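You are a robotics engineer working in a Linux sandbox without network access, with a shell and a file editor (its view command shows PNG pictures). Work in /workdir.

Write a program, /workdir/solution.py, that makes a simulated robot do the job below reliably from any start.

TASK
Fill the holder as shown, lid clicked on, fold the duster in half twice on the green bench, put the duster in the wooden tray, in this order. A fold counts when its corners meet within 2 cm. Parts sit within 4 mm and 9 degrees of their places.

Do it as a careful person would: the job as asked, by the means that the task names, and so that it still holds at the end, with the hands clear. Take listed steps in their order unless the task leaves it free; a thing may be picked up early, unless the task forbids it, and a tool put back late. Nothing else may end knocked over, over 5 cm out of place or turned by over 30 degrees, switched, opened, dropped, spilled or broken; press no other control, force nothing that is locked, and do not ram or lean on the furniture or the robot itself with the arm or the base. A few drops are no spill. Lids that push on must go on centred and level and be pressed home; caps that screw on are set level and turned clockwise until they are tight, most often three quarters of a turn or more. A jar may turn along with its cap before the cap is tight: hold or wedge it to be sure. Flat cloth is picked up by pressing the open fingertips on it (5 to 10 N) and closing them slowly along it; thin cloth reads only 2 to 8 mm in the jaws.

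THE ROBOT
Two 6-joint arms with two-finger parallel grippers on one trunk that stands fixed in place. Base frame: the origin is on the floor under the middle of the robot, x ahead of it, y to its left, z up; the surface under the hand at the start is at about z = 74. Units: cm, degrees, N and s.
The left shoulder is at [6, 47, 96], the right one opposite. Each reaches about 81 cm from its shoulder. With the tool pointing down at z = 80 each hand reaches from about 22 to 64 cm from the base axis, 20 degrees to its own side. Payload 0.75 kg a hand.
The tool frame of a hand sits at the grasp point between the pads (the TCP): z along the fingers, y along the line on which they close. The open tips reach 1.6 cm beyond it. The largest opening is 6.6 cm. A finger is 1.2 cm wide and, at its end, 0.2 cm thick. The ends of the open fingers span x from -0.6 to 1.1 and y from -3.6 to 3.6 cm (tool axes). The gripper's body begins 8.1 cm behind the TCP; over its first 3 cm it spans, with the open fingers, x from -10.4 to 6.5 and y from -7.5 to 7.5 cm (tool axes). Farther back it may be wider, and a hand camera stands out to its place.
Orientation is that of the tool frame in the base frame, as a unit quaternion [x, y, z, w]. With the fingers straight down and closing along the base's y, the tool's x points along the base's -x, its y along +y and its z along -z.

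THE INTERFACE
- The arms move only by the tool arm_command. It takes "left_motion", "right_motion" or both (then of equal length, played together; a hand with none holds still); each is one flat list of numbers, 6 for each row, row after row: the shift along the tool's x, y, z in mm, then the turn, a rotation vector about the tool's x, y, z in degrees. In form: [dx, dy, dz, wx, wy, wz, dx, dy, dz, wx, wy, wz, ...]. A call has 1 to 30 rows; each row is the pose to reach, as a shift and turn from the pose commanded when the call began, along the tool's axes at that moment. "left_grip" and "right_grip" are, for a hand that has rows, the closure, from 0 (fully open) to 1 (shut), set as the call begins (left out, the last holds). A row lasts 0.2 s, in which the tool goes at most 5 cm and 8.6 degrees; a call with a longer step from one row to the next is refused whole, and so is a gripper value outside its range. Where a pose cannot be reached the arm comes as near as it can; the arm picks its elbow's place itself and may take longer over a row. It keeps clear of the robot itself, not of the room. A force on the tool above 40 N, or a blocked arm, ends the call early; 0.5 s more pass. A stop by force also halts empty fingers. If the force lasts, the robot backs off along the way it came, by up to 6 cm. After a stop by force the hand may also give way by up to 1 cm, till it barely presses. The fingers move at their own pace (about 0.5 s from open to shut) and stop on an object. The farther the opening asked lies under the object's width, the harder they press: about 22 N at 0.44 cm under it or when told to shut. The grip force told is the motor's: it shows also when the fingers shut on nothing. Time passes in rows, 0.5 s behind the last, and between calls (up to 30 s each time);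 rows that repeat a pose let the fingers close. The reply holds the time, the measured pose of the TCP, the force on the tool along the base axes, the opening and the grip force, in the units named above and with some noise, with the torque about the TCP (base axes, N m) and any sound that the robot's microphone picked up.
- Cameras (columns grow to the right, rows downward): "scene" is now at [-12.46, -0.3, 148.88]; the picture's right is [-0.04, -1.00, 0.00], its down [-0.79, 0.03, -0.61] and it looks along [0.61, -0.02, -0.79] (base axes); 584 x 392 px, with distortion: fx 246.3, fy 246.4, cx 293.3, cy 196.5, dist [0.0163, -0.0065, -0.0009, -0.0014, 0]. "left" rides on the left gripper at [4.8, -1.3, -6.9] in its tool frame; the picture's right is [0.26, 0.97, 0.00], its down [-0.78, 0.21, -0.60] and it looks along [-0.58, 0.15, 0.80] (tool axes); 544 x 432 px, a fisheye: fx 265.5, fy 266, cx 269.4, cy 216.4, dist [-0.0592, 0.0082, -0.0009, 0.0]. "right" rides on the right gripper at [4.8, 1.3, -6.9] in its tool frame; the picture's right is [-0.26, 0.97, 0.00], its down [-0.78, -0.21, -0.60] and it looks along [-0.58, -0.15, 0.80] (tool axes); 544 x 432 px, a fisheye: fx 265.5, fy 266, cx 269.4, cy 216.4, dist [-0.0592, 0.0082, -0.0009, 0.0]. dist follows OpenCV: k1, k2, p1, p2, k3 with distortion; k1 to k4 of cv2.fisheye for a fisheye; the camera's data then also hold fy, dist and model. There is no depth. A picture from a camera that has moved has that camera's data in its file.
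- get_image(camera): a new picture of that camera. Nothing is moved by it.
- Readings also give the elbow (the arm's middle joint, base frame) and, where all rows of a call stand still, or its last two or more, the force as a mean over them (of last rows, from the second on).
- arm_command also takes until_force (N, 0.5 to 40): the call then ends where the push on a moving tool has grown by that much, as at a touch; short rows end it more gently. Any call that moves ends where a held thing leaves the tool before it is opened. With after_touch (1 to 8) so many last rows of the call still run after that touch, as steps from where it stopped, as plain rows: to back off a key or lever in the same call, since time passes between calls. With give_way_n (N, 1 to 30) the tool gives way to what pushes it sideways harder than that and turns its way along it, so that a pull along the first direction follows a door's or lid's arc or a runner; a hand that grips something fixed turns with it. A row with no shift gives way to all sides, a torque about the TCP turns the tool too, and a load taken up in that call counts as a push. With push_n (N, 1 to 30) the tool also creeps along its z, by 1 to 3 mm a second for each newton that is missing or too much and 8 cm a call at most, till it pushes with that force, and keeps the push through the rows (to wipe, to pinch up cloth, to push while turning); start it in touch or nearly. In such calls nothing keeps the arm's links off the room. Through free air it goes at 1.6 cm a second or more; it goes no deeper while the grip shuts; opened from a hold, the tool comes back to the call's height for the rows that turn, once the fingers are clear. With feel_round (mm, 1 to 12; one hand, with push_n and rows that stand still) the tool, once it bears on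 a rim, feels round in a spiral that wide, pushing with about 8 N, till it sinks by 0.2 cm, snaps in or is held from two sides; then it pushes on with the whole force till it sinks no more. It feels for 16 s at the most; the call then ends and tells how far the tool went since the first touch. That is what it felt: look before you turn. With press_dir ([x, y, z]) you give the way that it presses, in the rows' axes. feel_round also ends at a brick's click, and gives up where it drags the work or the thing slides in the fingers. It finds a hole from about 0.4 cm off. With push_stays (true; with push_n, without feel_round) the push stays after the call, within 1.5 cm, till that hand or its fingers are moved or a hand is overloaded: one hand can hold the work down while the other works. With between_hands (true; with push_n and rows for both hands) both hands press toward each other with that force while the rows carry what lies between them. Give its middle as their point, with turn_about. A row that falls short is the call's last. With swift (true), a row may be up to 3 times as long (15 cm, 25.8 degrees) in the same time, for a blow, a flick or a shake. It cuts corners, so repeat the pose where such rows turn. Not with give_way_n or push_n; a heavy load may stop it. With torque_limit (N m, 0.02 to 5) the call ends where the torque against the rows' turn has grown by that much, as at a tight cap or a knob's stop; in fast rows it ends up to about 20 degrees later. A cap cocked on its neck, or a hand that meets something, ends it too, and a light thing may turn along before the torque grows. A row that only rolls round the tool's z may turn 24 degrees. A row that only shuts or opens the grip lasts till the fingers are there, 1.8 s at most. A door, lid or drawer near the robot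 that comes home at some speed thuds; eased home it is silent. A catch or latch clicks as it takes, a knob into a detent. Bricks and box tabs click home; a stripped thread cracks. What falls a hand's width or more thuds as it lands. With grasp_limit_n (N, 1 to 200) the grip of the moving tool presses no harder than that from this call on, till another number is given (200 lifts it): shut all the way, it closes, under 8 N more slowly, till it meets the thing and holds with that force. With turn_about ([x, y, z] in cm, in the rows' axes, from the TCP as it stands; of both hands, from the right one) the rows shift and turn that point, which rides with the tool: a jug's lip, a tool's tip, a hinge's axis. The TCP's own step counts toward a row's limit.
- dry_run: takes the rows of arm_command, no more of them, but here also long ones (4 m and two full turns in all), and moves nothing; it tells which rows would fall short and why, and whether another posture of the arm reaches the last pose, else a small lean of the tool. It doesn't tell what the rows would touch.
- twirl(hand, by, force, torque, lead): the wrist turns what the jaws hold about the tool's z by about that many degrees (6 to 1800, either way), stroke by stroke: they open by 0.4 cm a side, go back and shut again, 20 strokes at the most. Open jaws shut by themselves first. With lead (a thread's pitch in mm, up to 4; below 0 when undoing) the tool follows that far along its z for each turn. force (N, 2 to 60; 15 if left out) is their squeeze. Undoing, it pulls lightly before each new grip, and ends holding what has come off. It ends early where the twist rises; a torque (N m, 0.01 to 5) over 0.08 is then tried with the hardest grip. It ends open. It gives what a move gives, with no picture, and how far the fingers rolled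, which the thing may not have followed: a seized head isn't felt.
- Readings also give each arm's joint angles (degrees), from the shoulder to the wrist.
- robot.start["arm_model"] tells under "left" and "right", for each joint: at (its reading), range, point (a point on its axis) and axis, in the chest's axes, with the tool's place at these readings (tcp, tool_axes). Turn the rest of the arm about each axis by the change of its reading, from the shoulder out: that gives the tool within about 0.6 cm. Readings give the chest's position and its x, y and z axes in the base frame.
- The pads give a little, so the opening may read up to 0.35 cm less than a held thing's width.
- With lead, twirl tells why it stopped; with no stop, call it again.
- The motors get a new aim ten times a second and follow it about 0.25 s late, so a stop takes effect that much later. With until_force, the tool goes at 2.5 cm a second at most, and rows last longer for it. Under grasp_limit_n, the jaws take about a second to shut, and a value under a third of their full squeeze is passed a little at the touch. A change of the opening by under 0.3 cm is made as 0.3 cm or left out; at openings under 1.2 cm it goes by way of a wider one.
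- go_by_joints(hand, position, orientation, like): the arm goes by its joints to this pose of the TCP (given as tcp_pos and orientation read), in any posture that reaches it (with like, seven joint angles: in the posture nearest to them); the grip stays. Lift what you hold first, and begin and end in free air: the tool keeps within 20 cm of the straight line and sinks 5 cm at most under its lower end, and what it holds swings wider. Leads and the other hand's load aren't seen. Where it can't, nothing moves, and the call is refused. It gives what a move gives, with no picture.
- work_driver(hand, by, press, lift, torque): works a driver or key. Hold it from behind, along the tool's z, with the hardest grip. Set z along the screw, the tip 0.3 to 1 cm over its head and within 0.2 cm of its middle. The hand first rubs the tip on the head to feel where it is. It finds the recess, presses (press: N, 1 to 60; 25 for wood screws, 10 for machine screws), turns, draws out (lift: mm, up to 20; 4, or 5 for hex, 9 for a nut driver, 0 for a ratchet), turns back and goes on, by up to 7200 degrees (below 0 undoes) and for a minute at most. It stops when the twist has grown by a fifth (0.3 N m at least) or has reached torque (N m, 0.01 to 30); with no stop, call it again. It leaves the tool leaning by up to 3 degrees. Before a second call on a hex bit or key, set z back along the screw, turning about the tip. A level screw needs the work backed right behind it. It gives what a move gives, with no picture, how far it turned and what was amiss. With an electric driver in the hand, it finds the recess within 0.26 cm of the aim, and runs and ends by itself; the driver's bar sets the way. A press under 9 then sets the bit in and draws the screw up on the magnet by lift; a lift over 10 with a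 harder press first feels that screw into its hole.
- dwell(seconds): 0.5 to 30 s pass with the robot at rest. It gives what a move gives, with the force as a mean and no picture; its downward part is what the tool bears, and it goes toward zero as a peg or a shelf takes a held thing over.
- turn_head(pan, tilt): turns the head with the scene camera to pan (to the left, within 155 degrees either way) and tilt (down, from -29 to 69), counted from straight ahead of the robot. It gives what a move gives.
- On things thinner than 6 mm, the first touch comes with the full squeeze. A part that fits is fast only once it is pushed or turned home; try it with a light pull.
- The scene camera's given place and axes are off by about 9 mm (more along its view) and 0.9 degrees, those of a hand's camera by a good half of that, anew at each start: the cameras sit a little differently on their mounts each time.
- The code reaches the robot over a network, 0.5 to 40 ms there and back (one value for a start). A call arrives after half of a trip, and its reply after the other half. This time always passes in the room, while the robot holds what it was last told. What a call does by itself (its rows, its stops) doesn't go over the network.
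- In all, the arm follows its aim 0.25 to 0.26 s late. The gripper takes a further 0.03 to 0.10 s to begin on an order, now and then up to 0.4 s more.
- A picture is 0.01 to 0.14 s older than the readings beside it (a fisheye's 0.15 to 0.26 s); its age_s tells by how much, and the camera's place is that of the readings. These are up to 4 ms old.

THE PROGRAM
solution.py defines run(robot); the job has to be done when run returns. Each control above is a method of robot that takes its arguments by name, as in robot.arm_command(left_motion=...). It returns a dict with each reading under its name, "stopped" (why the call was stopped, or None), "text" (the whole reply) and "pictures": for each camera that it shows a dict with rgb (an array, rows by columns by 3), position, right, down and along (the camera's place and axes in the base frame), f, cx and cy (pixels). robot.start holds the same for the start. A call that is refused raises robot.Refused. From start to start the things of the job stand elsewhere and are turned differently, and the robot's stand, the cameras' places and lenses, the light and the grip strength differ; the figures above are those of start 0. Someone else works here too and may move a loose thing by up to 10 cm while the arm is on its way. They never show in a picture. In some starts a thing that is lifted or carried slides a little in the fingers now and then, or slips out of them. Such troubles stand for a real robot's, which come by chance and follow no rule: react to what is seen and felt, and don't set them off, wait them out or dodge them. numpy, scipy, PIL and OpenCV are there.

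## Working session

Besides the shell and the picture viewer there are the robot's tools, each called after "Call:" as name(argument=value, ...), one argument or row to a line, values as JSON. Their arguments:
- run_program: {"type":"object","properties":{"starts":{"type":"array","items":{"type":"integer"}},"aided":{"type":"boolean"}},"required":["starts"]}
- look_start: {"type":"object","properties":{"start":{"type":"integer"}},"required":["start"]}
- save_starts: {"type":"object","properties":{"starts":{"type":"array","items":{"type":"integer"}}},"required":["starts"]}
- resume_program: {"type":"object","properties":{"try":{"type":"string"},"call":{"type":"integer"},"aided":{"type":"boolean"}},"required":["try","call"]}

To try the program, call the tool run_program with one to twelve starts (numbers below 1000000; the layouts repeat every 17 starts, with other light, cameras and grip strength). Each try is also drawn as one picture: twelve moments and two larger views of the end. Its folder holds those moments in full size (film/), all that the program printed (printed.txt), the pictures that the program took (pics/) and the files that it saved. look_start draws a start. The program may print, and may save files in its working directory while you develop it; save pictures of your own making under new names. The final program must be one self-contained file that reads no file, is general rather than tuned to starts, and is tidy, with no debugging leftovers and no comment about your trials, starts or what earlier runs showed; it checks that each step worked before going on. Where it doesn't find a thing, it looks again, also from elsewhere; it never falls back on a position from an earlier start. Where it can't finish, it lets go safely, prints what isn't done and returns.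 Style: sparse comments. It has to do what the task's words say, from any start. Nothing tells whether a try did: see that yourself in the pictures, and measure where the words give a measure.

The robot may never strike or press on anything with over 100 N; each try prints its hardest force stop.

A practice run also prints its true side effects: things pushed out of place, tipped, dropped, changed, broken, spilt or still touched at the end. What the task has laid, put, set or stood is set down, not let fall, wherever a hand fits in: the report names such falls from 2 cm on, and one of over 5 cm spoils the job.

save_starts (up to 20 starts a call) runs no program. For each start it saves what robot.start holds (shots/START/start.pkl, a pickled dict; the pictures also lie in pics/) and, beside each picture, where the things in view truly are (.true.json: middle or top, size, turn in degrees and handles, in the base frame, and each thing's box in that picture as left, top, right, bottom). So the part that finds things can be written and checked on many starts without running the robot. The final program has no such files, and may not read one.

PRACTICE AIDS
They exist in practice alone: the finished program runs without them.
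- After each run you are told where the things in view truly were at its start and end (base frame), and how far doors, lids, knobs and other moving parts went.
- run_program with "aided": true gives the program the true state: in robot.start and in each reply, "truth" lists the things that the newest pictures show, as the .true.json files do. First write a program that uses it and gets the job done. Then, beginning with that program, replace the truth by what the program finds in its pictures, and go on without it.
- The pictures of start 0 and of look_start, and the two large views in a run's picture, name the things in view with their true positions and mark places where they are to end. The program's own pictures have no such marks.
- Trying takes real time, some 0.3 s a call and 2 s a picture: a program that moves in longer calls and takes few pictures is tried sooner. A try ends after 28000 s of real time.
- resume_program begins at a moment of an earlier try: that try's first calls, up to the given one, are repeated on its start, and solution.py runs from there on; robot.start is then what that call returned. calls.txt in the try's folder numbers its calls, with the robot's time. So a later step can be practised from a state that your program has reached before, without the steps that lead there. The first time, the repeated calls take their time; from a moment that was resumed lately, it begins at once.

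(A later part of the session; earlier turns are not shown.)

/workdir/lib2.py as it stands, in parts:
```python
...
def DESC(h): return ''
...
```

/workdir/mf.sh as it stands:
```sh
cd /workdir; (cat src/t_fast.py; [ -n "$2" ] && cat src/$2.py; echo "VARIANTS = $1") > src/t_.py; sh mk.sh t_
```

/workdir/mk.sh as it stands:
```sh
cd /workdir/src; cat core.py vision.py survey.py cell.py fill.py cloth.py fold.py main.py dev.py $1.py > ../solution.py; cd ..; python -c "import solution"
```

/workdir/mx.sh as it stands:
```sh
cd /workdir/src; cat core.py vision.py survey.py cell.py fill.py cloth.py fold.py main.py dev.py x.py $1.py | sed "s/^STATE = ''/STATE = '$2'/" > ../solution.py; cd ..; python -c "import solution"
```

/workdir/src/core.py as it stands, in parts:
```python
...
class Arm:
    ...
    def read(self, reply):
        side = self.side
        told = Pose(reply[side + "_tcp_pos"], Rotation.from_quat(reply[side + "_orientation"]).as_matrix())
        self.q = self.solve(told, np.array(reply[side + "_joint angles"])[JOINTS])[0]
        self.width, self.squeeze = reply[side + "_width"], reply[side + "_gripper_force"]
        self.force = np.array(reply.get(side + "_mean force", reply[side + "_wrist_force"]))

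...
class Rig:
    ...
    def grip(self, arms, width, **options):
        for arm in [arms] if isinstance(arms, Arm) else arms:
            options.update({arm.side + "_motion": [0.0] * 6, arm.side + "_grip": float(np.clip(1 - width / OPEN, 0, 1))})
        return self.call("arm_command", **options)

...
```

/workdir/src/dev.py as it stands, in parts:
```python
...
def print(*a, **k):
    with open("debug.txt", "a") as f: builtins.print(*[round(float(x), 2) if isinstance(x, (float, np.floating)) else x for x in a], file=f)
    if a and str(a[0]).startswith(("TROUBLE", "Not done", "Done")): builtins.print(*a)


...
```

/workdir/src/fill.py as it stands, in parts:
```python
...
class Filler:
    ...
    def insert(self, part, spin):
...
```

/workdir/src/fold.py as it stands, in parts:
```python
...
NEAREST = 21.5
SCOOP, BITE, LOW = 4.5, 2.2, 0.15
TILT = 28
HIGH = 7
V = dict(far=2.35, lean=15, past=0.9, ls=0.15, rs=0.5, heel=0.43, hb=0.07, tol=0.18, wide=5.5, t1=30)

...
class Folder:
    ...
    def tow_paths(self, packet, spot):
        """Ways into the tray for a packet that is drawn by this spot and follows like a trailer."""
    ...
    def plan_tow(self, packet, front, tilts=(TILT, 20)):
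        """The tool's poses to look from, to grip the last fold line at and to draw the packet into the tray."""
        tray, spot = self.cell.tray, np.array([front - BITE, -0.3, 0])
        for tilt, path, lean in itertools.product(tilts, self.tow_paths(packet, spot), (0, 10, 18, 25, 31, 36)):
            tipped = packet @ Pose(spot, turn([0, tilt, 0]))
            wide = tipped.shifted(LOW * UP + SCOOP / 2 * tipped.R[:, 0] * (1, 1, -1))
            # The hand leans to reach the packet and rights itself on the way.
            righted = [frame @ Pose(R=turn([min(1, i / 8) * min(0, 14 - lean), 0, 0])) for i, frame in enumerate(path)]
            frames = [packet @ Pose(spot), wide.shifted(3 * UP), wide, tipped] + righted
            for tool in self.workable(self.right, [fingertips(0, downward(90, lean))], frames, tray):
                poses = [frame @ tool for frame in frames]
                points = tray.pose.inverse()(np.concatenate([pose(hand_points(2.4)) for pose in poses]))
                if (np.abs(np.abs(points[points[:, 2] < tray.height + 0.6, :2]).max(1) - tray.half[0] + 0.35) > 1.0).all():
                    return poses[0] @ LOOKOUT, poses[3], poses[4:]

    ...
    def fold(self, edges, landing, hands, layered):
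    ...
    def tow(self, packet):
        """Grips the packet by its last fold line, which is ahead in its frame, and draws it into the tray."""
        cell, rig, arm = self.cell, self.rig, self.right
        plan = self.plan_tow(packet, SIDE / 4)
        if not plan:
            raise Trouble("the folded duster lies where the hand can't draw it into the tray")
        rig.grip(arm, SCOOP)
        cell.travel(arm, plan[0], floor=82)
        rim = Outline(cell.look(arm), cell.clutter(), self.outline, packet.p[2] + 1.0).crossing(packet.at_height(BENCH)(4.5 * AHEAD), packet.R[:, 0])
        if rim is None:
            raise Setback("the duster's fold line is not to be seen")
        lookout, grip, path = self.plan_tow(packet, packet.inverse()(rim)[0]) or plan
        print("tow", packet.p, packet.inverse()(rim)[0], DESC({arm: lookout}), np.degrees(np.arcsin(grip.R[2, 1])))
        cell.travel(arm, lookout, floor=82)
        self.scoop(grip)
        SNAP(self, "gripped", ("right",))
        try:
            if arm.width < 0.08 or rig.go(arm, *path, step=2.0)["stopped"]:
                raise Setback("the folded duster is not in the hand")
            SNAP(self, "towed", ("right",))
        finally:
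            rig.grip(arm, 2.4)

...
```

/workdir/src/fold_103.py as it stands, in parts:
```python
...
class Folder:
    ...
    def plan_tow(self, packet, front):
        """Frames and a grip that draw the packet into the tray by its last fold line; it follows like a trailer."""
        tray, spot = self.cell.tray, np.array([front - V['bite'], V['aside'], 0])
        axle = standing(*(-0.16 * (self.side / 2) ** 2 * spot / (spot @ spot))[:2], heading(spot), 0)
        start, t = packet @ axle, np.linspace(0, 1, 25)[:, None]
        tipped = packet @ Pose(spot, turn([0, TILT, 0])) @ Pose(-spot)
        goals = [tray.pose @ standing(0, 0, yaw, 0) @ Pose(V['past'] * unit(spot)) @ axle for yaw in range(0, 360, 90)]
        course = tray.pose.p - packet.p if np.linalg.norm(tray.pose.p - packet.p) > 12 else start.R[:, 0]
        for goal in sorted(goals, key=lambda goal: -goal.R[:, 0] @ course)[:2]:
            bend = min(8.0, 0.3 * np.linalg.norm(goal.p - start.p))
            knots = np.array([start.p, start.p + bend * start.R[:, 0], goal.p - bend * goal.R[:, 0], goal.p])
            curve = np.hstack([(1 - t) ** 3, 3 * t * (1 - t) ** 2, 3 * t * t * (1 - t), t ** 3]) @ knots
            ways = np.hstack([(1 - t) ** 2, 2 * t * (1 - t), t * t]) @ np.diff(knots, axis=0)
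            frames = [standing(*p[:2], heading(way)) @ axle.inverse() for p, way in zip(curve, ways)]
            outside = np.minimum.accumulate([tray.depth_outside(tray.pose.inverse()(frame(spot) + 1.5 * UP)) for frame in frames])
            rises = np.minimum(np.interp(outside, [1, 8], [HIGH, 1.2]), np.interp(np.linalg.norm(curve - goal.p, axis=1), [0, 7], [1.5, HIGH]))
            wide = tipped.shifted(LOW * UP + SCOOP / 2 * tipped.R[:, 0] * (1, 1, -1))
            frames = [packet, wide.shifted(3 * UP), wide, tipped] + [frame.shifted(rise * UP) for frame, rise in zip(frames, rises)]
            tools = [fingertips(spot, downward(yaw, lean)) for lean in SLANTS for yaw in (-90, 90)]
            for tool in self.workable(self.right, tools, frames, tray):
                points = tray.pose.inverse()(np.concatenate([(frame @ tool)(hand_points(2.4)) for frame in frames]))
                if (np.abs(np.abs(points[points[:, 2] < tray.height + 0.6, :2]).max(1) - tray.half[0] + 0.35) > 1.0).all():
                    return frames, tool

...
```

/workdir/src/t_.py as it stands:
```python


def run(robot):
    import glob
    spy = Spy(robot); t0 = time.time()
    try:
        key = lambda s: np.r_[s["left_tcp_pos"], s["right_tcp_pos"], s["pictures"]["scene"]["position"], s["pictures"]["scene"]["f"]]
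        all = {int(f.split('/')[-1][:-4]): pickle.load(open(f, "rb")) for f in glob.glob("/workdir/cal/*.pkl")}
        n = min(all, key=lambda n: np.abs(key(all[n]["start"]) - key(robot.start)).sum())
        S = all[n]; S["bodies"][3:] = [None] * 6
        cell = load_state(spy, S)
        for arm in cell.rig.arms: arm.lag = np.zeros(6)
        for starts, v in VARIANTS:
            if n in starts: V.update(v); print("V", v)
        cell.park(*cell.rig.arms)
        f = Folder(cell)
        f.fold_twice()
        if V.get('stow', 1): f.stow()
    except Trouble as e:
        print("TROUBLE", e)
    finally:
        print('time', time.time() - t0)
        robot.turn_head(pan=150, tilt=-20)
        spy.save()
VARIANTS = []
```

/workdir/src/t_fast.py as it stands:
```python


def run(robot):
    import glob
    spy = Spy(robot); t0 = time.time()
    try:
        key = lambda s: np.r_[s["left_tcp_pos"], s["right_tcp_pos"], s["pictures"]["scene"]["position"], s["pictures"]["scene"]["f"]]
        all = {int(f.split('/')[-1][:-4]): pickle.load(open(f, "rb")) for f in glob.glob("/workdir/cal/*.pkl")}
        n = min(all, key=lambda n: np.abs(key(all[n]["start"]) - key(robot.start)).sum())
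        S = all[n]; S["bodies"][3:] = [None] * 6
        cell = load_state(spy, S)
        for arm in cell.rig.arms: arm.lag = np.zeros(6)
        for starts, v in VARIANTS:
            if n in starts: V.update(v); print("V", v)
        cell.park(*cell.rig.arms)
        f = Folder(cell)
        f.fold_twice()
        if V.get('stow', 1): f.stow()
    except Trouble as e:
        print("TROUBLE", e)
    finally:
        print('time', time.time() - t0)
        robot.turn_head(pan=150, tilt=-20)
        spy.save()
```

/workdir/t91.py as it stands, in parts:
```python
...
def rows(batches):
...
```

```bash
cd /workdir && for f in x12 x13 x14 x15 x16 x9 x8 x7; do echo "## $f"; cat src/$f.py; done; cat ma.sh; cat src/x.py; ls states | head -40; ls cal
```

```text
## x12

def exp(f):
    cell, rig = f.cell, f.rig; L, R = f.arms
    f.brink = 25; cell.look(); SNAP(f, 'start', ())
    tools = {a: a.pose for a in f.arms}
    crease = crease_between(*(t(FINGERTIP) for t in tools.values()))
    hands = {a: crease.inverse() @ t for a, t in tools.items()}
    def lean(h, ang): return Pose(h(FINGERTIP), turn([ang, 0, 0])) @ Pose(-h(FINGERTIP)) @ h
    for z in (6, 12, 17):
        f.carry(hands, [crease.shifted(z * UP)]); SNAP(f, 'hanging z%d' % z, ('right',))
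    top = standing(30, -8, 0, BENCH + 21)
    f.carry(hands, [crease.shifted(18 * UP - 3 * AHEAD).toward(top, s) for s in (0.25, 0.5, 0.75, 1)]); SNAP(f, 'hanging', ('right', 'scene'))
    for ang in ARGS:
        try: f.carry({L: hands[L], R: lean(hands[R], ang)}, [top]); SNAP(f, 'hanging', ('right', 'scene'))
        except NoWay: print('noway', ang)
## x13

def reachy(f, arm, frame, tool, want):
    for angle in sorted(np.arange(-50, 51, 2.5), key=lambda a: abs(a - want)):
        for lean in (0, 5, 10, 15, 20):
            pose = frame @ Pose(R=turn([0, angle, 0])) @ tool
            pose = Pose(pose(FINGERTIP), turn(-lean * LEFT)) @ Pose(-pose(FINGERTIP)) @ pose
            if arm.spans([pose]) and arm.posture(pose) is not None: return pose, angle, lean
    raise Trouble('no reach %s %s' % (arm.side, frame.p))

def exp(f):
    cell, rig = f.cell, f.rig; L, R = f.arms
    f.brink = 25; cell.look(); SNAP(f, 'start', ())
    tools = {a: a.pose for a in f.arms}
    crease = crease_between(*(t(FINGERTIP) for t in tools.values()))
    hands = {a: crease.inverse() @ t for a, t in tools.items()}
    print('crease', crease.p)
    for d, z, tilt in ARGS:
        frame = crease @ Pose((d, 0, z))
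        got = {a: reachy(f, a, frame, hands[a], tilt) for a in f.arms}
        rig.together({a: [g[0]] for a, g in got.items()}, step=1.2)
        cell.look(); cell.look(R); C = np.array(cell.robot.truth['duster']['own_corners'])
        print((d, z), [g[1:] for g in got.values()], 'x', C[[0, 3, 2, 1], 0], 'y', C[[0, 3, 2, 1], 1], 'z', C[[0, 3, 2, 1], 2] - 74)
    rig.grip(f.arms, 3.3); rig.together({a: [a.pose.shifted(4 * UP)] for a in f.arms}); f.withdraw(); f.survey()
## x14

def reachy(f, frame, hands, want):
    for angle in sorted(np.arange(-50, 51, 2.5), key=lambda a: abs(a - want)):
        poses = {a: frame @ Pose(R=turn([0, angle, 0])) @ t for a, t in hands.items()}
        if all(a.spans([p]) and a.posture(p) is not None for a, p in poses.items()): return poses, angle
    raise Trouble('no reach %s' % (frame.p))

def exp(f):
    cell, rig = f.cell, f.rig; L, R = f.arms
    f.brink = 25; cell.look(); SNAP(f, 'start', ())
    tools = {a: a.pose for a in f.arms}
    crease = crease_between(*(t(FINGERTIP) for t in tools.values()))
    hands = {a: crease.inverse() @ t for a, t in tools.items()}
    print('crease', crease.p, heading(crease.R[:, 0]))
    for d, z, tilt in ARGS:
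        poses, angle = reachy(f, crease @ Pose((d, 0, z)), hands, tilt)
        rig.together({a: [p] for a, p in poses.items()}, step=1.2)
        cell.look(); cell.look(R); C = np.array(cell.robot.truth['duster']['own_corners'])
        print((d, z), angle, 'x', C[[0, 3, 2, 1], 0], 'y', C[[0, 3, 2, 1], 1], 'z', C[[0, 3, 2, 1], 2] - 74)
    rig.grip(f.arms, 3.3); rig.together({a: [a.pose.shifted(4 * UP)] for a in f.arms}); f.withdraw(); f.survey()
## x15

def exp(f):
    cell, rig = f.cell, f.rig; L, R = f.arms
    f.brink = 25; cell.look(); SNAP(f, 'start', ())
    for w, extra, yaw in ARGS:
        C = np.array(cell.robot.truth['duster']['own_corners'])
        P = np.array([C[:, 0].max(), C[:, 1].min(), BENCH]); P0 = np.array([C[:, 0].min(), C[:, 1].max(), BENCH])
        d = turn([0, 0, yaw]) @ AHEAD
        Rt = downward(yaw, 0)
        toe = np.array([-0.19, 0, TIP])
        goal = Pose(P + d * (w / 2 + extra) - Rt @ toe, Rt)
        far = np.abs(P - P0).max() * 1.42 + 1.0 + extra
        start = goal.shifted(-far * d)
        rig.grip(L, w)
        cell.travel(L, start.shifted(8 * UP), floor=82)
        cell.look(L)
        f.bear(L, start, 3.0)
        cell.look(L)
        a = L.pose
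        n = int(far / 0.8) + 1
        for i in range(n):
            rig.together({L: [a.shifted(d * far * (i + 1) / n - 0.15 * UP)]}, step=0.4, pressing=True)
            print('  at', L.pose.p - goal.p, L.force)
            SNAP(f, 'push', ('left',))
        rig.together({L: [L.pose.shifted(-1.5 * d + 0.3 * UP), L.pose.shifted(-1.5 * d + 5 * UP)]})
        SNAP(f, 'after', ('left',))
## x16

def fence(f, arm, spot, d, far, w, yaw, n, z=0.15):
    cell, rig = f.cell, f.rig
    Rt = downward(yaw, 0)
    tips = np.array([[x, y * (w / 2 + 0.23), TIP] for x in (-0.19, 0.78) for y in (-1, 1)]) @ Rt.T
    start = Pose(spot - Rt @ FINGERTIP + z * UP, Rt)
    start = start.shifted(-d * ((tips - Rt @ FINGERTIP) @ d).max() - 1.0 * d)
    rig.grip(arm, w)
    cell.travel(arm, start.shifted(6 * UP), floor=82)
    rig.go(arm, start, step=1.0, within=0.15)
    SNAP(f, 'down', (arm.side,))
    for i in range(n):
        rig.go(arm, start.shifted(d * (1.0 + far * (i + 1) / n)), step=0.5)
        SNAP(f, 'push %.1f' % (far * (i + 1) / n), (arm.side,))
    rig.go(arm, arm.pose.shifted(-1.5 * d), arm.pose.shifted(-2.5 * d + 6 * UP))
    SNAP(f, 'after', (arm.side,))
    cell.park(arm)

def exp(f):
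    cell, rig = f.cell, f.rig; L, R = f.arms
    f.brink = 25; f.survey()
    for side, at, far, w, yaw, n in ARGS:
        P = f.outline.points; c = f.outline.corners
        x = c[:2, 0].mean() + at
        near = P[np.abs(P[:, 0] - x) < max(w / 2, 1) + 0.5]
        if side == 'R': fence(f, R, np.array([x, near[:, 1].min(), BENCH]), LEFT, far, w, yaw, n)
        else: fence(f, L, np.array([x, near[:, 1].max(), BENCH]), -LEFT, far, w, yaw, n)
        f.survey()
## x9

def push(f, at=(5, 1.8), move=(-1, 0), force=4.0, wide=3.0, yaw=90, lean=0):
    cell, rig = f.cell, f.rig; arm = f.right
    c = f.outline.corners[1]
    tool = fingertips(c + np.r_[at, 0.4], downward(yaw, lean))
    rig.grip(arm, wide)
    cell.travel(arm, tool @ Pose(-4 * UP), floor=80)
    f.bear(arm, tool, force); SNAP(f, 'borne', ('right',))
    p = arm.pose.p
    rig.together({arm: [arm.pose.shifted(np.r_[move, 0] * s - 0.3 * UP) for s in (0.1, 1)]}, step=0.4, pressing=True)
    SNAP(f, 'moved %s F %.1f' % ((arm.pose.p - p).round(2), arm.force[2]), ('right',))
    rig.go(arm, arm.pose.shifted(3 * UP), tool @ LOOKOUT); SNAP(f, 'off', ('right',))

def exp(f):
    f.survey()
    for a in ARGS: push(f, **a)
## x8

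def truth(f):
    d = f.cell.robot.truth['duster']; return np.array(d['own_corners'])

def trial(f, at=(4.0, 0), yaw=0, wide=4.5, force=15.0, mode='plain', lean=0, limit=30):
    cell, rig = f.cell, f.rig; arm = f.right
    cell.look(); C = truth(f)
    spot = (C[2] + C[3]) / 2 * (1, 1, 0) + np.r_[at, BENCH + 0.2]
    tool = fingertips(spot, downward(yaw, lean))
    rig.grip(arm, wide)
    cell.travel(arm, tool @ Pose(-4 * UP), floor=80)
    f.bear(arm, tool, force)
    F = arm.force[2]
    if mode == 'plain': rig.grip(arm, 0, grasp_limit_n=limit)
    elif mode == 'push': rig.push(arm, force, 12, right_grip=1.0, grasp_limit_n=limit)
    elif mode == 'steps':
        for w in np.arange(wide - 0.35, 1.0, -0.35): rig.grip(arm, w)
        rig.grip(arm, 0, grasp_limit_n=limit)
    cell.look(arm); cell.look(); D = truth(f) - C
    print(cell.robot.n, (at, wide, force, mode, lean, limit), 'F %.1f %.1f' % (F, arm.force[2]), 'W', arm.width, 'c3 %.1f c2 %.1f c0 %.1f c1 %.1f' % tuple(D[[3, 2, 0, 1], 1]))
    rig.grip(arm, wide + 0.4, grasp_limit_n=30)
    rig.aim(arm, [arm.q + arm.lag * s for s in (0.8, 0.6, 0.4, 0.2, 0)])
    rig.go(arm, arm.pose.shifted(3 * UP))

def exp(f):
    f.survey()
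    for a in ARGS: trial(f, **a)
## x7

def truth(f):
    d = f.cell.robot.truth['duster']; return np.array(d['own_corners']), np.array(d['centre'])

def tug(f, at=(3.3, -3.3), yaw=-45, wide=4.0, force=7.0, lift=0.8, move=None, arm='left', lean=0):
    cell, rig = f.cell, f.rig; arm = getattr(f, arm)
    C, mid = truth(f)
    miss = (C[[0, 2, 3]].max(0) / 2 + C[[0, 2, 3]].min(0) / 2 - C[1]) * (1, 1, 0) if move is None else np.r_[move, 0]
    spot = C[1] * (1, 1, 0) + np.r_[at, BENCH + 0.3]
    tool = fingertips(spot, downward(yaw, lean))
    rig.grip(arm, wide)
    cell.travel(arm, tool @ LOOKOUT, floor=82); SNAP(f, 'look %s' % miss, (arm.side,))
    f.bear(arm, tool, force)
    rig.grip(arm, 0, grasp_limit_n=30); SNAP(f, 'pinched %s' % arm.width, (arm.side,))
    rig.go(arm, tool.shifted(lift * UP), step=0.5)
    rig.go(arm, tool.shifted(lift * UP + miss), tool.shifted(miss - 0.2 * UP), step=0.5, pressing=True); SNAP(f, 'moved', (arm.side,))
    rig.grip(arm, wide + 0.5)
    rig.go(arm, arm.pose.shifted(3 * UP), tool @ LOOKOUT); SNAP(f, 'off', (arm.side,))

def exp(f):
    f.survey()
    for a in ARGS: tug(f, **a)
cd /workdir; (cat src/$1.py; echo "ARGS = $3") > src/x_.py; sh mx.sh x_ $2


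def run(robot):
    spy = Spy(robot); t0 = time.time()
    try:
        cell = load_state(spy)
        f = Folder(cell); f.side = 34.3
        exp(f)
    except Trouble as e:
        print("TROUBLE", e)
    finally:
        spy.save()
c0.pkl
c12.pkl
c13.pkl
c14.pkl
c2.pkl
c3.pkl
c34.pkl
c35.pkl
c36.pkl
c37.pkl
c38.pkl
c4.pkl
c41.pkl
c42.pkl
c44.pkl
c47.pkl
c7.pkl
c8.pkl
c9.pkl
f14.pkl
f2.pkl
f3.pkl
f4.pkl
f8.pkl
f9.pkl
p14.pkl
p2.pkl
p3.pkl
p4.pkl
p8.pkl
p9.pkl
0.pkl
12.pkl
13.pkl
14.pkl
2.pkl
3.pkl
34.pkl
35.pkl
36.pkl
37.pkl
38.pkl
4.pkl
41.pkl
42.pkl
44.pkl
47.pkl
7.pkl
8.pkl
9.pkl
```

```bash
cd /workdir && for r in 131_start0 131_start3 131_start9 138_start9; do echo "## $r"; grep -B4 -A1 -m1 AGAIN runs/$r/debug.txt; head -1 runs/$r/debug.txt; done; ls runs/146_start0/pics | head -60; cat show.py
```

```text
## 131_start0
   bear 0 [-0.11  0.06 -0.01] tilt 0.19 F [-0.67  0.24  9.46]
  heel [-1.18 -1.5 ] [0.35 0.35] 0.28
   bear 3 [0.19 0.19 0.44] tilt 0.22 F [ 2.78  3.32 10.21]
76 pinched c3 33.4 15.7 c0 0.1 0.9 c1-2 0.2 0.1 c2 -4.7 -32.7 w 0.0 0.13
  AGAIN ['left'] 0.0 0.13
   bear 0 [-0.08  0.02  0.  ] tilt -0.01 F [-0.14 -0.25  5.26]
V {'stow': 0, 'cycles': [{}, {'side': 3}, {'roll': 10}, {'yaw': 15}, {'spread': -2}, {'shake': (0, 1.5, 0)}, {'spread': 1.2}, {}]}
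## 131_start3
   bear 1 [-0.05  0.17  0.06] tilt 0.13 F [-0.41  1.53  5.49]
  heel [-0.98 -1.25] [0.26 0.34] 0.15
   bear 1 [0.07 0.13 0.59] tilt 0.06 F [0.27 0.6  6.05]
63 pinched c3 28.9 11.2 c0 -0.2 0.9 c1-2 -0.2 0.6 c2 0.4 -30.2 w 0.5 0.0
  AGAIN ['right'] 0.5 0.0
   bear 0 [-0.14  0.14  0.54] tilt 0.18 F [-1.1  -1.29 10.84]
V {'stow': 0, 'cycles': [{}, {'side': 3}, {'roll': 10}, {'yaw': 15}, {'spread': -2}, {'shake': (0, 1.5, 0)}, {'spread': 1.2}, {}]}
## 131_start9
   bear 1 [ 0.08 -0.    0.31] tilt 0.15 F [ 0.69 -0.63  5.26]
   bear 0 [0.11 0.01 0.29] tilt -0.22 F [0.51 0.13 8.63]
19 pinched c3 57.5 14.8 c0 -29.9 -1.4 c1-2 -29.8 -1.4 c2 2.4 -34.3 w 0.2 0.68
   #20 'stopped in row 4 (right hand): the held thing left the tool 
  AGAIN ['right'] 0.2 0.0
   bear 2 [0.01 0.07 0.3 ] tilt -0.13 F [0.12 0.44 9.22]
V {'stow': 0, 'cycles': [{}, {'side': 3}, {'roll': 10}, {'yaw': 15}, {'spread': -2}, {'shake': (0, 1.5, 0)}, {'spread': 1.2}, {}]}
## 138_start9
   bear 0 [0.04 0.1  0.17] tilt -0.09 F [0.   0.22 7.28]
   bear 0 [-0.01 -0.11  0.15] tilt 0.11 F [-1.07 -0.61  8.63]
20 pinched c3 57.5 14.8 c0 -29.9 -1.4 c1-2 -29.8 -1.5 c2 2.5 -34.2 w 0.55 0.2
   #21 'stopped in row 4 (left hand): the held thing left the tool 
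  AGAIN ['left'] 0.0 0.2
   bear 2 [-0.15 -0.09  0.18] tilt -0.08 F [-0.62  0.37  7.28]
V {'stow': 0, 'way': [(0, 15.9, -35), (6, 14.7, -35), (10, 13.5, -30), (14, 11.3, -25), (18, 7.9, -20), (22, 4, -15)]}
000_left.json
000_left.png
000_right.json
000_right.png
000_scene.json
000_scene.png
005_scene.json
005_scene.png
012_left.json
012_left.png
013_right.json
013_right.png
015_scene.json
015_scene.png
027_scene.json
027_scene.png
032_scene.json
032_scene.png
048_scene.json
048_scene.png
055_left.json
055_left.png
056_right.json
056_right.png
060_scene.json
060_scene.png
061_left.json
061_left.png
071_left.json
071_left.png
079_left.json
079_left.png
080_right.json
080_right.png
093_left.json
093_left.png
094_right.json
094_right.png
096_left.json
096_left.png
104_left.json
104_left.png
105_right.json
105_right.png
108_left.json
108_left.png
112_scene.json
112_scene.png
126_scene.json
126_scene.png
129_right.json
129_right.png
133_scene.json
133_scene.png
145_right.json
145_right.png
148_right.json
148_right.png
156_scene.json
156_scene.png
import sys,pickle,cv2,numpy as np
# show.py rundir cols scale n1 n2 ...  (call numbers of get_image; ranges a-b; optional camera filter cam=left)
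d=sys.argv[1];cols=int(sys.argv[2]);sc=float(sys.argv[3]);L=pickle.load(open(d+'/log.pkl','rb'))['log']
ns=[];cam=None
for a in sys.argv[4:]:
    if a.startswith('cam='): cam=a[4:].split(',')
    elif '-' in a: x,y=a.split('-');ns+=range(int(x),min(int(y),len(L))+1)
    else: ns.append(int(a))
o=[]
for n in ns:
    for c,p in L[n-1][2].get('pictures',{}).items():
        if cam and c not in cam: continue
        im=p['rgb'][:,:,::-1]
        if c=='scene': im=cv2.resize(im[80:296,130:402],None,fx=2,fy=2,interpolation=2)
        im=cv2.resize(im,None,fx=sc,fy=sc,interpolation=3 if sc<1 else 2);cv2.putText(im,f'{n} {c}',(3,14),0,.5,(255,255,0),1);o.append(im)
while len(o)%cols:o.append(o[0]*0)
cv2.imwrite('pics/a.png',np.vstack([np.hstack(o[i:i+cols]) for i in range(0,len(o),cols)]))
```

```bash
cd /workdir && python show.py runs/146_start0 3 0.8 64-90 cam=right,left && python - <<'E'
import sys; sys.path.insert(0,'/workdir')
from t91 import *
R=rows([str(b) for b in range(119,147)])
X=[r for r in R if r['again']==0]
print(len(R),len(X))
for k in ('Fr','dzr','wr','Fl','dzl','wl'): print(k,np.percentile([r[k] for r in X],[0,10,25,50,75,90,100]).round(2))
for lo,hi in((0,5.5),(5.5,7),(7,9),(9,15)):
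    Y=[r for r in X if lo<=r['Fr']<hi and r['batch']>=129]; print('Fr',lo,hi,len(Y),np.mean([r['all']<=2 for r in Y]).round(2),np.std([r['t'] for r in Y]).round(2),np.std([r['u'] for r in Y]).round(2))
for lo,hi in((0,5.5),(5.5,7),(7,9),(9,15)):
    Y=[r for r in X if lo<=r['Fl']<hi and r['batch']>=129]; print('Fl',lo,hi,len(Y),np.mean([r['all']<=2 for r in Y]).round(2),np.std([r['t'] for r in Y]).round(2),np.std([r['u'] for r in Y]).round(2))
for lo,hi in((0,.25),(.25,.4),(.4,2)):
  for k in('wl','wr'):
    Y=[r for r in X if lo<=r[k]<hi and r['batch']>=129]; print(k,lo,hi,len(Y),np.mean([r['all']<=2 for r in Y]).round(2),np.mean([r['t'] for r in Y]).round(2),np.std([r['t'] for r in Y]).round(2),np.mean([r['u'] for r in Y]).round(2),np.std([r['u'] for r in Y]).round(2))
E
```

```text
119 112
Fr [ 4.25  5.75  6.65  7.74  9.06 10.22 11.1 ]
dzr [-0.04  0.02  0.1   0.2   0.32  0.59  0.88]
wr [0.15 0.16 0.18 0.2  0.3  0.67 0.84]
Fl [ 4.37  5.38  6.16  7.35  8.76  9.84 10.79]
dzl [-0.02  0.1   0.14  0.19  0.34  0.41  0.48]
wl [0.17 0.22 0.24 0.3  0.57 0.79 0.84]
Fr 0 5.5 8 0.5 1.36 0.77
Fr 5.5 7 14 0.71 1.72 1.57
Fr 7 9 30 0.5 0.99 0.95
Fr 9 15 21 0.48 1.29 0.94
Fl 0 5.5 9 0.56 0.74 0.52
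Fl 5.5 7 18 0.67 1.46 1.66
Fl 7 9 30 0.47 1.44 0.79
Fl 9 15 16 0.5 1.04 0.85
wl 0 0.25 24 0.46 0.3 1.0 -0.4 0.96
wr 0 0.25 46 0.52 0.11 1.43 0.21 1.19
wl 0.25 0.4 27 0.67 0.22 1.52 0.34 1.28
wr 0.25 0.4 11 0.64 0.53 0.75 0.27 0.74
wl 0.4 2 22 0.45 0.27 1.32 0.41 0.66
wr 0.4 2 16 0.5 0.51 1.18 -0.25 0.87
```

View /workdir/pics/a.png

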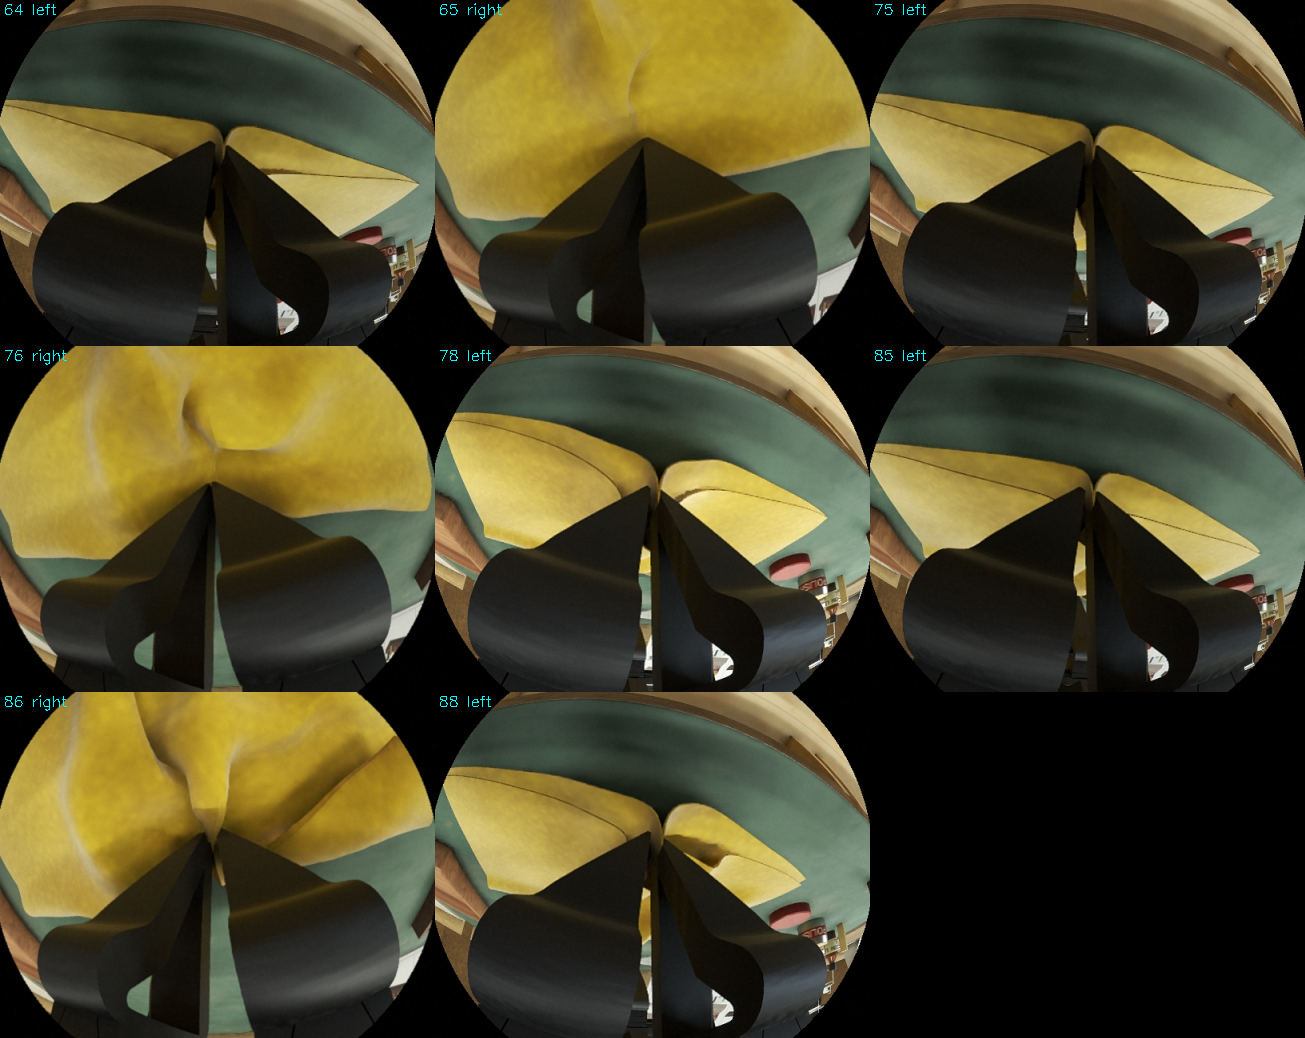

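```bash
cd /workdir && cat > t92.py <<'E'
import sys,glob,re,numpy as np
num=lambda l:[float(x) for x in re.findall(r'-?\d+\.?\d*',l)]
for a in sys.argv[1:]:
  for d in sorted(glob.glob('/workdir/runs/%s_*'%a),key=lambda d:int(d.split('start')[1])):
    T=open(d+'/debug.txt').read().split('\n')
    L=[l for l in T if 'ALL' in l and 'hanging' not in l]; tow=[l for l in T if l.startswith('tow')]; ins=[l for l in T if l.startswith('inside')]
    if len(L)<4 or not tow: continue
    o=[]
    for l in L[:4]:
        r=num(l.split(' x ')[1]); o.append(((r[4]+r[5]-r[3])/2,(r[3]+r[4]-r[5])/2,(r[1]+r[2]-r[0])/2,(r[1]-r[2]),r[0], float(l.split('ALL')[1].split()[0])))
    o=np.array(o)
    print(d[-11:].replace('_start','_').lstrip('s/').ljust(7),'t %4.1f'%o[0,0],'dt',' '.join('%4.1f'%v for v in np.diff(o[:,0])),'| dx12',' '.join('%4.1f'%v for v in o[:,3]),'| all %.1f %.1f'%(o[0,5],o[-1,5]),tow[0].split('] ')[1],ins[0].split('[')[1].split(']')[0],'|',ins[-1][7:], L[1].split(' w ')[1].split()[1])
E
python t92.py 129 139 141 146
```

```text
129_53  t  0.6 dt -0.1  0.2  0.0 | dx12  0.1  0.1  1.6  1.5 | all 2.2 1.8 8.05 [(90, 25) -8.55 37.98 | 10.2 [-0.75 -0.69] 7.52 0.16
129_54  t -0.7 dt -0.1 -0.5  0.0 | dx12  0.2  0.4  1.0  1.0 | all 1.4 1.9 7.94 [(91, 18) -9.67 26.95 | 10.18 [-1.12 -0.82] 6.37 0.2
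129_55  t -0.3 dt -0.1 -0.7  0.1 | dx12  1.0  0.9  1.4  1.2 | all 1.5 1.7 7.92 [(86, 18) -17.34  30.16 | 9.59 [-0.44  1.17] -6.94 0.41
129_56  t -0.5 dt -0.1 -0.5 -0.0 | dx12  0.5  0.9  0.8  0.7 | all 1.4 2.0 7.94 [(95, 18) -6.22 42.1  | 10.09 [0.94 0.44] 9.84 0.65
129_57  t  1.4 dt -0.1 -0.5  0.1 | dx12  1.0  1.4  1.9  1.9 | all 2.1 2.5 8.32 [(93, 25) -14.67  32.95 | 10.0 [-0.82 -0.86] 4.51 0.18
129_62  t -0.8 dt  0.1 -0.4  0.0 | dx12 -0.6 -0.6 -0.7 -0.8 | all 3.2 3.5 7.94 [(92, 18) -13.57  28.81 | 10.04 [-0.53 -0.85] 2.09 0.62
129_63  t -0.2 dt -0.3 -0.8  0.1 | dx12  0.6  0.7  0.1  0.2 | all 1.6 2.0 8.17 [(86, 18) -13.33  36.5  | 10.58 [1.62 0.26] 10.42 0.43
139_0   t  1.8 dt -0.2 -1.5  0.0 | dx12  0.7  0.7  0.7  0.5 | all 2.0 0.9 8.1 [(87, 18) -6.88 28.12 | 9.83 [-0.51  0.87] -11.19 0.65
139_2   t -0.1 dt -0.0 -0.3  0.0 | dx12  0.4  0.4  0.3  0.2 | all 0.6 0.7 8.56 [(86, 18) -9.19 37.87 | 9.96 [ 1.17 -0.02] 3.25 0.62
139_3   t -1.3 dt -0.1 -0.3  0.1 | dx12  0.1  0.1  0.2  0.1 | all 2.1 2.2 7.84 [(93, 25) -9.39 26.94 | 10.38 [ 0.63 -0.99] 6.85 0.38
139_4   t -1.1 dt -0.1 -0.7  0.0 | dx12  0.5  0.8  1.7  1.7 | all 2.1 2.8 8.16 [(88, 18) -17.51  30.75 | 9.17 [ 0.31 -0.08] 0.73 1.19
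139_8   t -0.0 dt -0.1 -0.3  0.0 | dx12  0.5  0.4  0.0  0.1 | all 1.8 1.8 8.19 [(87, 18) -19.34  34.55 | 10.37 [-0.21 -0.79] 3.47 0.49
139_9   t  1.9 dt -0.1 -0.7  0.0 | dx12  1.5  1.5  1.8  1.7 | all 2.6 2.0 8.48 [(85, 18) -18.58  35.61 | 9.99 [-0.72 -0.56] 0.79 0.18
139_12  t -0.5 dt -0.1 -0.1  0.0 | dx12  0.6  0.6  0.2  0.2 | all 1.8 1.2 8.33 [(94, 25) -13.49  36.09 | 11.23 [0.91 1.76] -10.07 0.7
139_13  t -0.1 dt  0.1 -0.5 -0.1 | dx12  0.5  1.0  2.0  2.0 | all 2.1 2.6 8.26 [(86, 18) -10.9   26.02 | 10.48 [-1.25 -0.63] 4.96 0.2
139_34  t  1.7 dt  0.1 -0.8 -0.0 | dx12  2.1  2.0  2.6  2.6 | all 3.5 3.3 8.26 [(92, 25) -7.4  27.96 | 9.69 [0.31 1.54] -7.79 0.34
139_36  t  0.2 dt -0.1 -0.5  0.0 | dx12  0.6  0.6  0.1  0.1 | all 1.1 1.1 8.32 [(85, 18) -6.94 35.43 | 10.85 [ 0.89 -0.58] 14.93 0.61
139_38  t -0.4 dt  0.0 -0.3  0.1 | dx12  0.3  0.3  0.2  0.2 | all 1.0 1.3 7.94 [(88, 18) -17.44  30.23 | 10.21 [-0.89  1.2 ] -11.42 0.51
139_42  t -0.2 dt -0.1 -0.5  0.0 | dx12  0.2  0.3  0.1  0.1 | all 1.2 1.4 8.01 [(92, 18) -18.79  33.93 | 8.92 [ 0.58 -0.05] 2.87 0.51
141_0   t  1.0 dt  0.2 -0.1  0.1 | dx12 -0.8  0.0  2.4  2.3 | all 2.9 2.7 7.68 [(97, 25) -6.63 26.31 | 9.75 [-1.2   1.96] -9.5 0.26
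141_2   t -0.4 dt  0.0 -0.5 -0.1 | dx12  0.5  0.5  0.0  0.2 | all 1.5 1.7 8.62 [(86, 25) -8.44 37.87 | 10.16 [ 0.3  -0.35] 11.24 0.53
141_3   t -0.0 dt -0.2 -0.5  0.0 | dx12  0.6  0.7  0.3  0.2 | all 1.4 1.4 8.0 [(85, 10) -10.45  27.   | 9.97 [1.32 0.16] 8.18 0.3
141_4   t -0.1 dt -0.1 -0.1 -0.0 | dx12  0.5  1.0  1.0  1.1 | all 1.6 2.1 7.9 [(95, 25) -17.26  30.31 | 9.12 [-0.17 -1.56] 6.52 0.51
141_8   t  0.6 dt -0.1 -0.2  0.0 | dx12  0.3  0.3  1.3  1.3 | all 1.1 1.3 7.96 [(85, 18) -19.15  34.55 | 10.48 [0.84 0.69] 6.92 0.63
141_9   t  0.9 dt -0.1 -0.8  0.0 | dx12  0.1  0.2  1.4  1.4 | all 1.6 1.5 7.94 [(91, 18) -18.77  35.86 | 9.8 [-1.28 -1.14] -1.42 0.64
141_12  t -0.4 dt -0.1 -0.6  0.0 | dx12  0.4  0.4  0.1  0.1 | all 2.3 2.3 8.4 [(86, 18) -13.68  36.21 | 9.87 [0.66 0.26] 6.86 0.59
141_13  t  0.0 dt  0.0 -0.3  0.0 | dx12  0.1  0.3  0.8  0.8 | all 0.8 1.0 8.25 [(92, 18) -10.96  25.14 | 9.04 [-0.17 -0.3 ] 2.18 0.17
141_34  t  0.3 dt -0.1 -0.4  0.0 | dx12  0.9  0.9  1.6  1.6 | all 1.4 1.7 8.22 [(86, 18) -7.28 28.09 | 9.36 [-1.26  0.21] 0.39 0.17
141_36  t  2.6 dt  0.0 -0.6  0.1 | dx12 -0.1  0.3  0.7  0.7 | all 3.9 3.1 8.33 [(87, 18) -9.32 38.87 | 9.9 [-0.04 -1.1 ] 0.89 0.29
141_38  t  0.9 dt  0.1  0.0 -0.0 | dx12  0.0  0.5  1.8  1.8 | all 1.9 2.5 8.07 [(92, 25) -17.82  30.42 | 9.17 [-1.35  0.23] -3.67 0.16
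141_42  t -1.1 dt  0.0 -0.2 -0.0 | dx12  0.6  0.5 -0.1 -0.2 | all 2.2 2.1 8.57 [(91, 25) -18.98  33.99 | 10.13 [ 0.3  -1.15] 5.48 0.48
146_0   t  8.0 dt  0.1 -1.0 -0.1 | dx12 -0.1 -0.1  2.8  2.9 | all 11.2 12.6 9.38 [(79, 18) -8.06 29.37 | 11.05 [-2.66  2.49] 11.02 0.21
146_2   t -0.4 dt  0.0 -0.2  0.0 | dx12  0.5  0.5  0.0  0.0 | all 1.4 1.2 8.39 [(85, 18) -8.94 38.18 | 9.67 [0.97 0.18] 2.87 0.5
146_3   t -0.1 dt -0.1 -0.5  0.0 | dx12  0.7  0.6  0.2  0.2 | all 1.6 1.7 8.33 [(86, 18) -10.14  27.13 | 10.75 [ 0.97 -1.32] 9.31 0.54
146_4   t  0.6 dt -0.2 -0.4  0.0 | dx12  1.5  1.4  1.8  1.7 | all 1.6 1.8 8.38 [(93, 25) -17.51  30.56 | 9.67 [0.39 0.23] 9.49 0.49
146_8   t  2.9 dt  0.2  0.2  0.0 | dx12  0.6  0.8  0.8  0.8 | all 3.9 3.6 9.12 [(81, 10) -20.34  35.49 | 10.38 [ 1.   -0.67] -1.28 0.23
146_9   t  0.0 dt  0.0 -0.5  0.0 | dx12  0.0  0.1  0.9  0.8 | all 0.9 1.2 7.95 [(87, 18) -18.89  35.17 | 10.31 [-0.25 -0.73] 11.45 0.31
146_12  t -0.1 dt -0.2 -0.8  0.0 | dx12  0.7  0.6  0.0  0.0 | all 1.9 2.2 7.88 [(86, 18) -13.11  36.59 | 9.1 [0.59 0.33] 1.38 0.62
146_13  t  0.6 dt -0.2 -0.5  0.0 | dx12 -0.5  0.0  0.0  0.0 | all 1.5 1.3 7.93 [(91, 18) -11.77  25.02 | 9.05 [-0.24  0.77] 1.26 0.36
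146_34  t  0.3 dt -0.2 -0.2 -0.1 | dx12  0.1  0.2  1.3  1.0 | all 0.9 1.5 7.69 [(92, 18) -7.46 27.59 | 11.03 [-0.01  2.63] -12.65 0.23
146_36  t  0.8 dt -0.1 -0.5 -0.1 | dx12 -0.7 -0.6 -0.3 -0.3 | all 2.1 1.6 8.23 [(83, 0) -13.19  37.05 | 9.68 [0.67 0.98] 0.97 0.43
146_38  t  0.0 dt -0.0 -1.4  0.1 | dx12 -0.6 -0.5 -0.6 -0.6 | all 1.9 2.4 7.64 [(84, 10) -18.07  30.42 | 8.67 [0.1  0.49] 2.58 0.42
146_42  t  1.4 dt -0.4 -1.2 -0.0 | dx12 -0.7 -0.3 -0.2 -0.2 | all 3.3 2.0 8.08 [(86, 10) -19.98  34.18 | 10.13 [ 0.87 -0.4 ] 7.11 0.67
```

```bash
cd /workdir && python - <<'E'
s=open('src/fold.py').read()
s=s.replace("rs=0.5, heel=0.43","rs=0.4, bite=2.9, scoop=5.2, roll=15, heel=0.43")
s=s.replace("SCOOP, BITE, LOW = 4.5, 2.2, 0.15","LOW = 0.15")
s=s.replace("SCOOP","V['scoop']").replace("BITE","V['bite']")
s=s.replace("""        for tilt, path, lean in itertools.product(tilts, self.tow_paths(packet, spot), (0, 10, 18, 25, 31, 36)):""","""        for tilt, path, lean, roll in itertools.product(tilts, self.tow_paths(packet, spot), (10, 18, 25, 31, 36), (V['roll'], 5)):""")
s=s.replace("min(1, i / 8) * min(0, 14 - lean)","-min(1, i / 8) * roll")
s=s.replace("""np.degrees(np.arcsin(grip.R[2, 1])))""","""np.degrees(np.arcsin(grip.R[2, 1])), DESC({arm: path[-1]}))""")
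open('src/fold.py','w').write(s)
E
sh mf.sh "[]"
```

```text
(no output)
```

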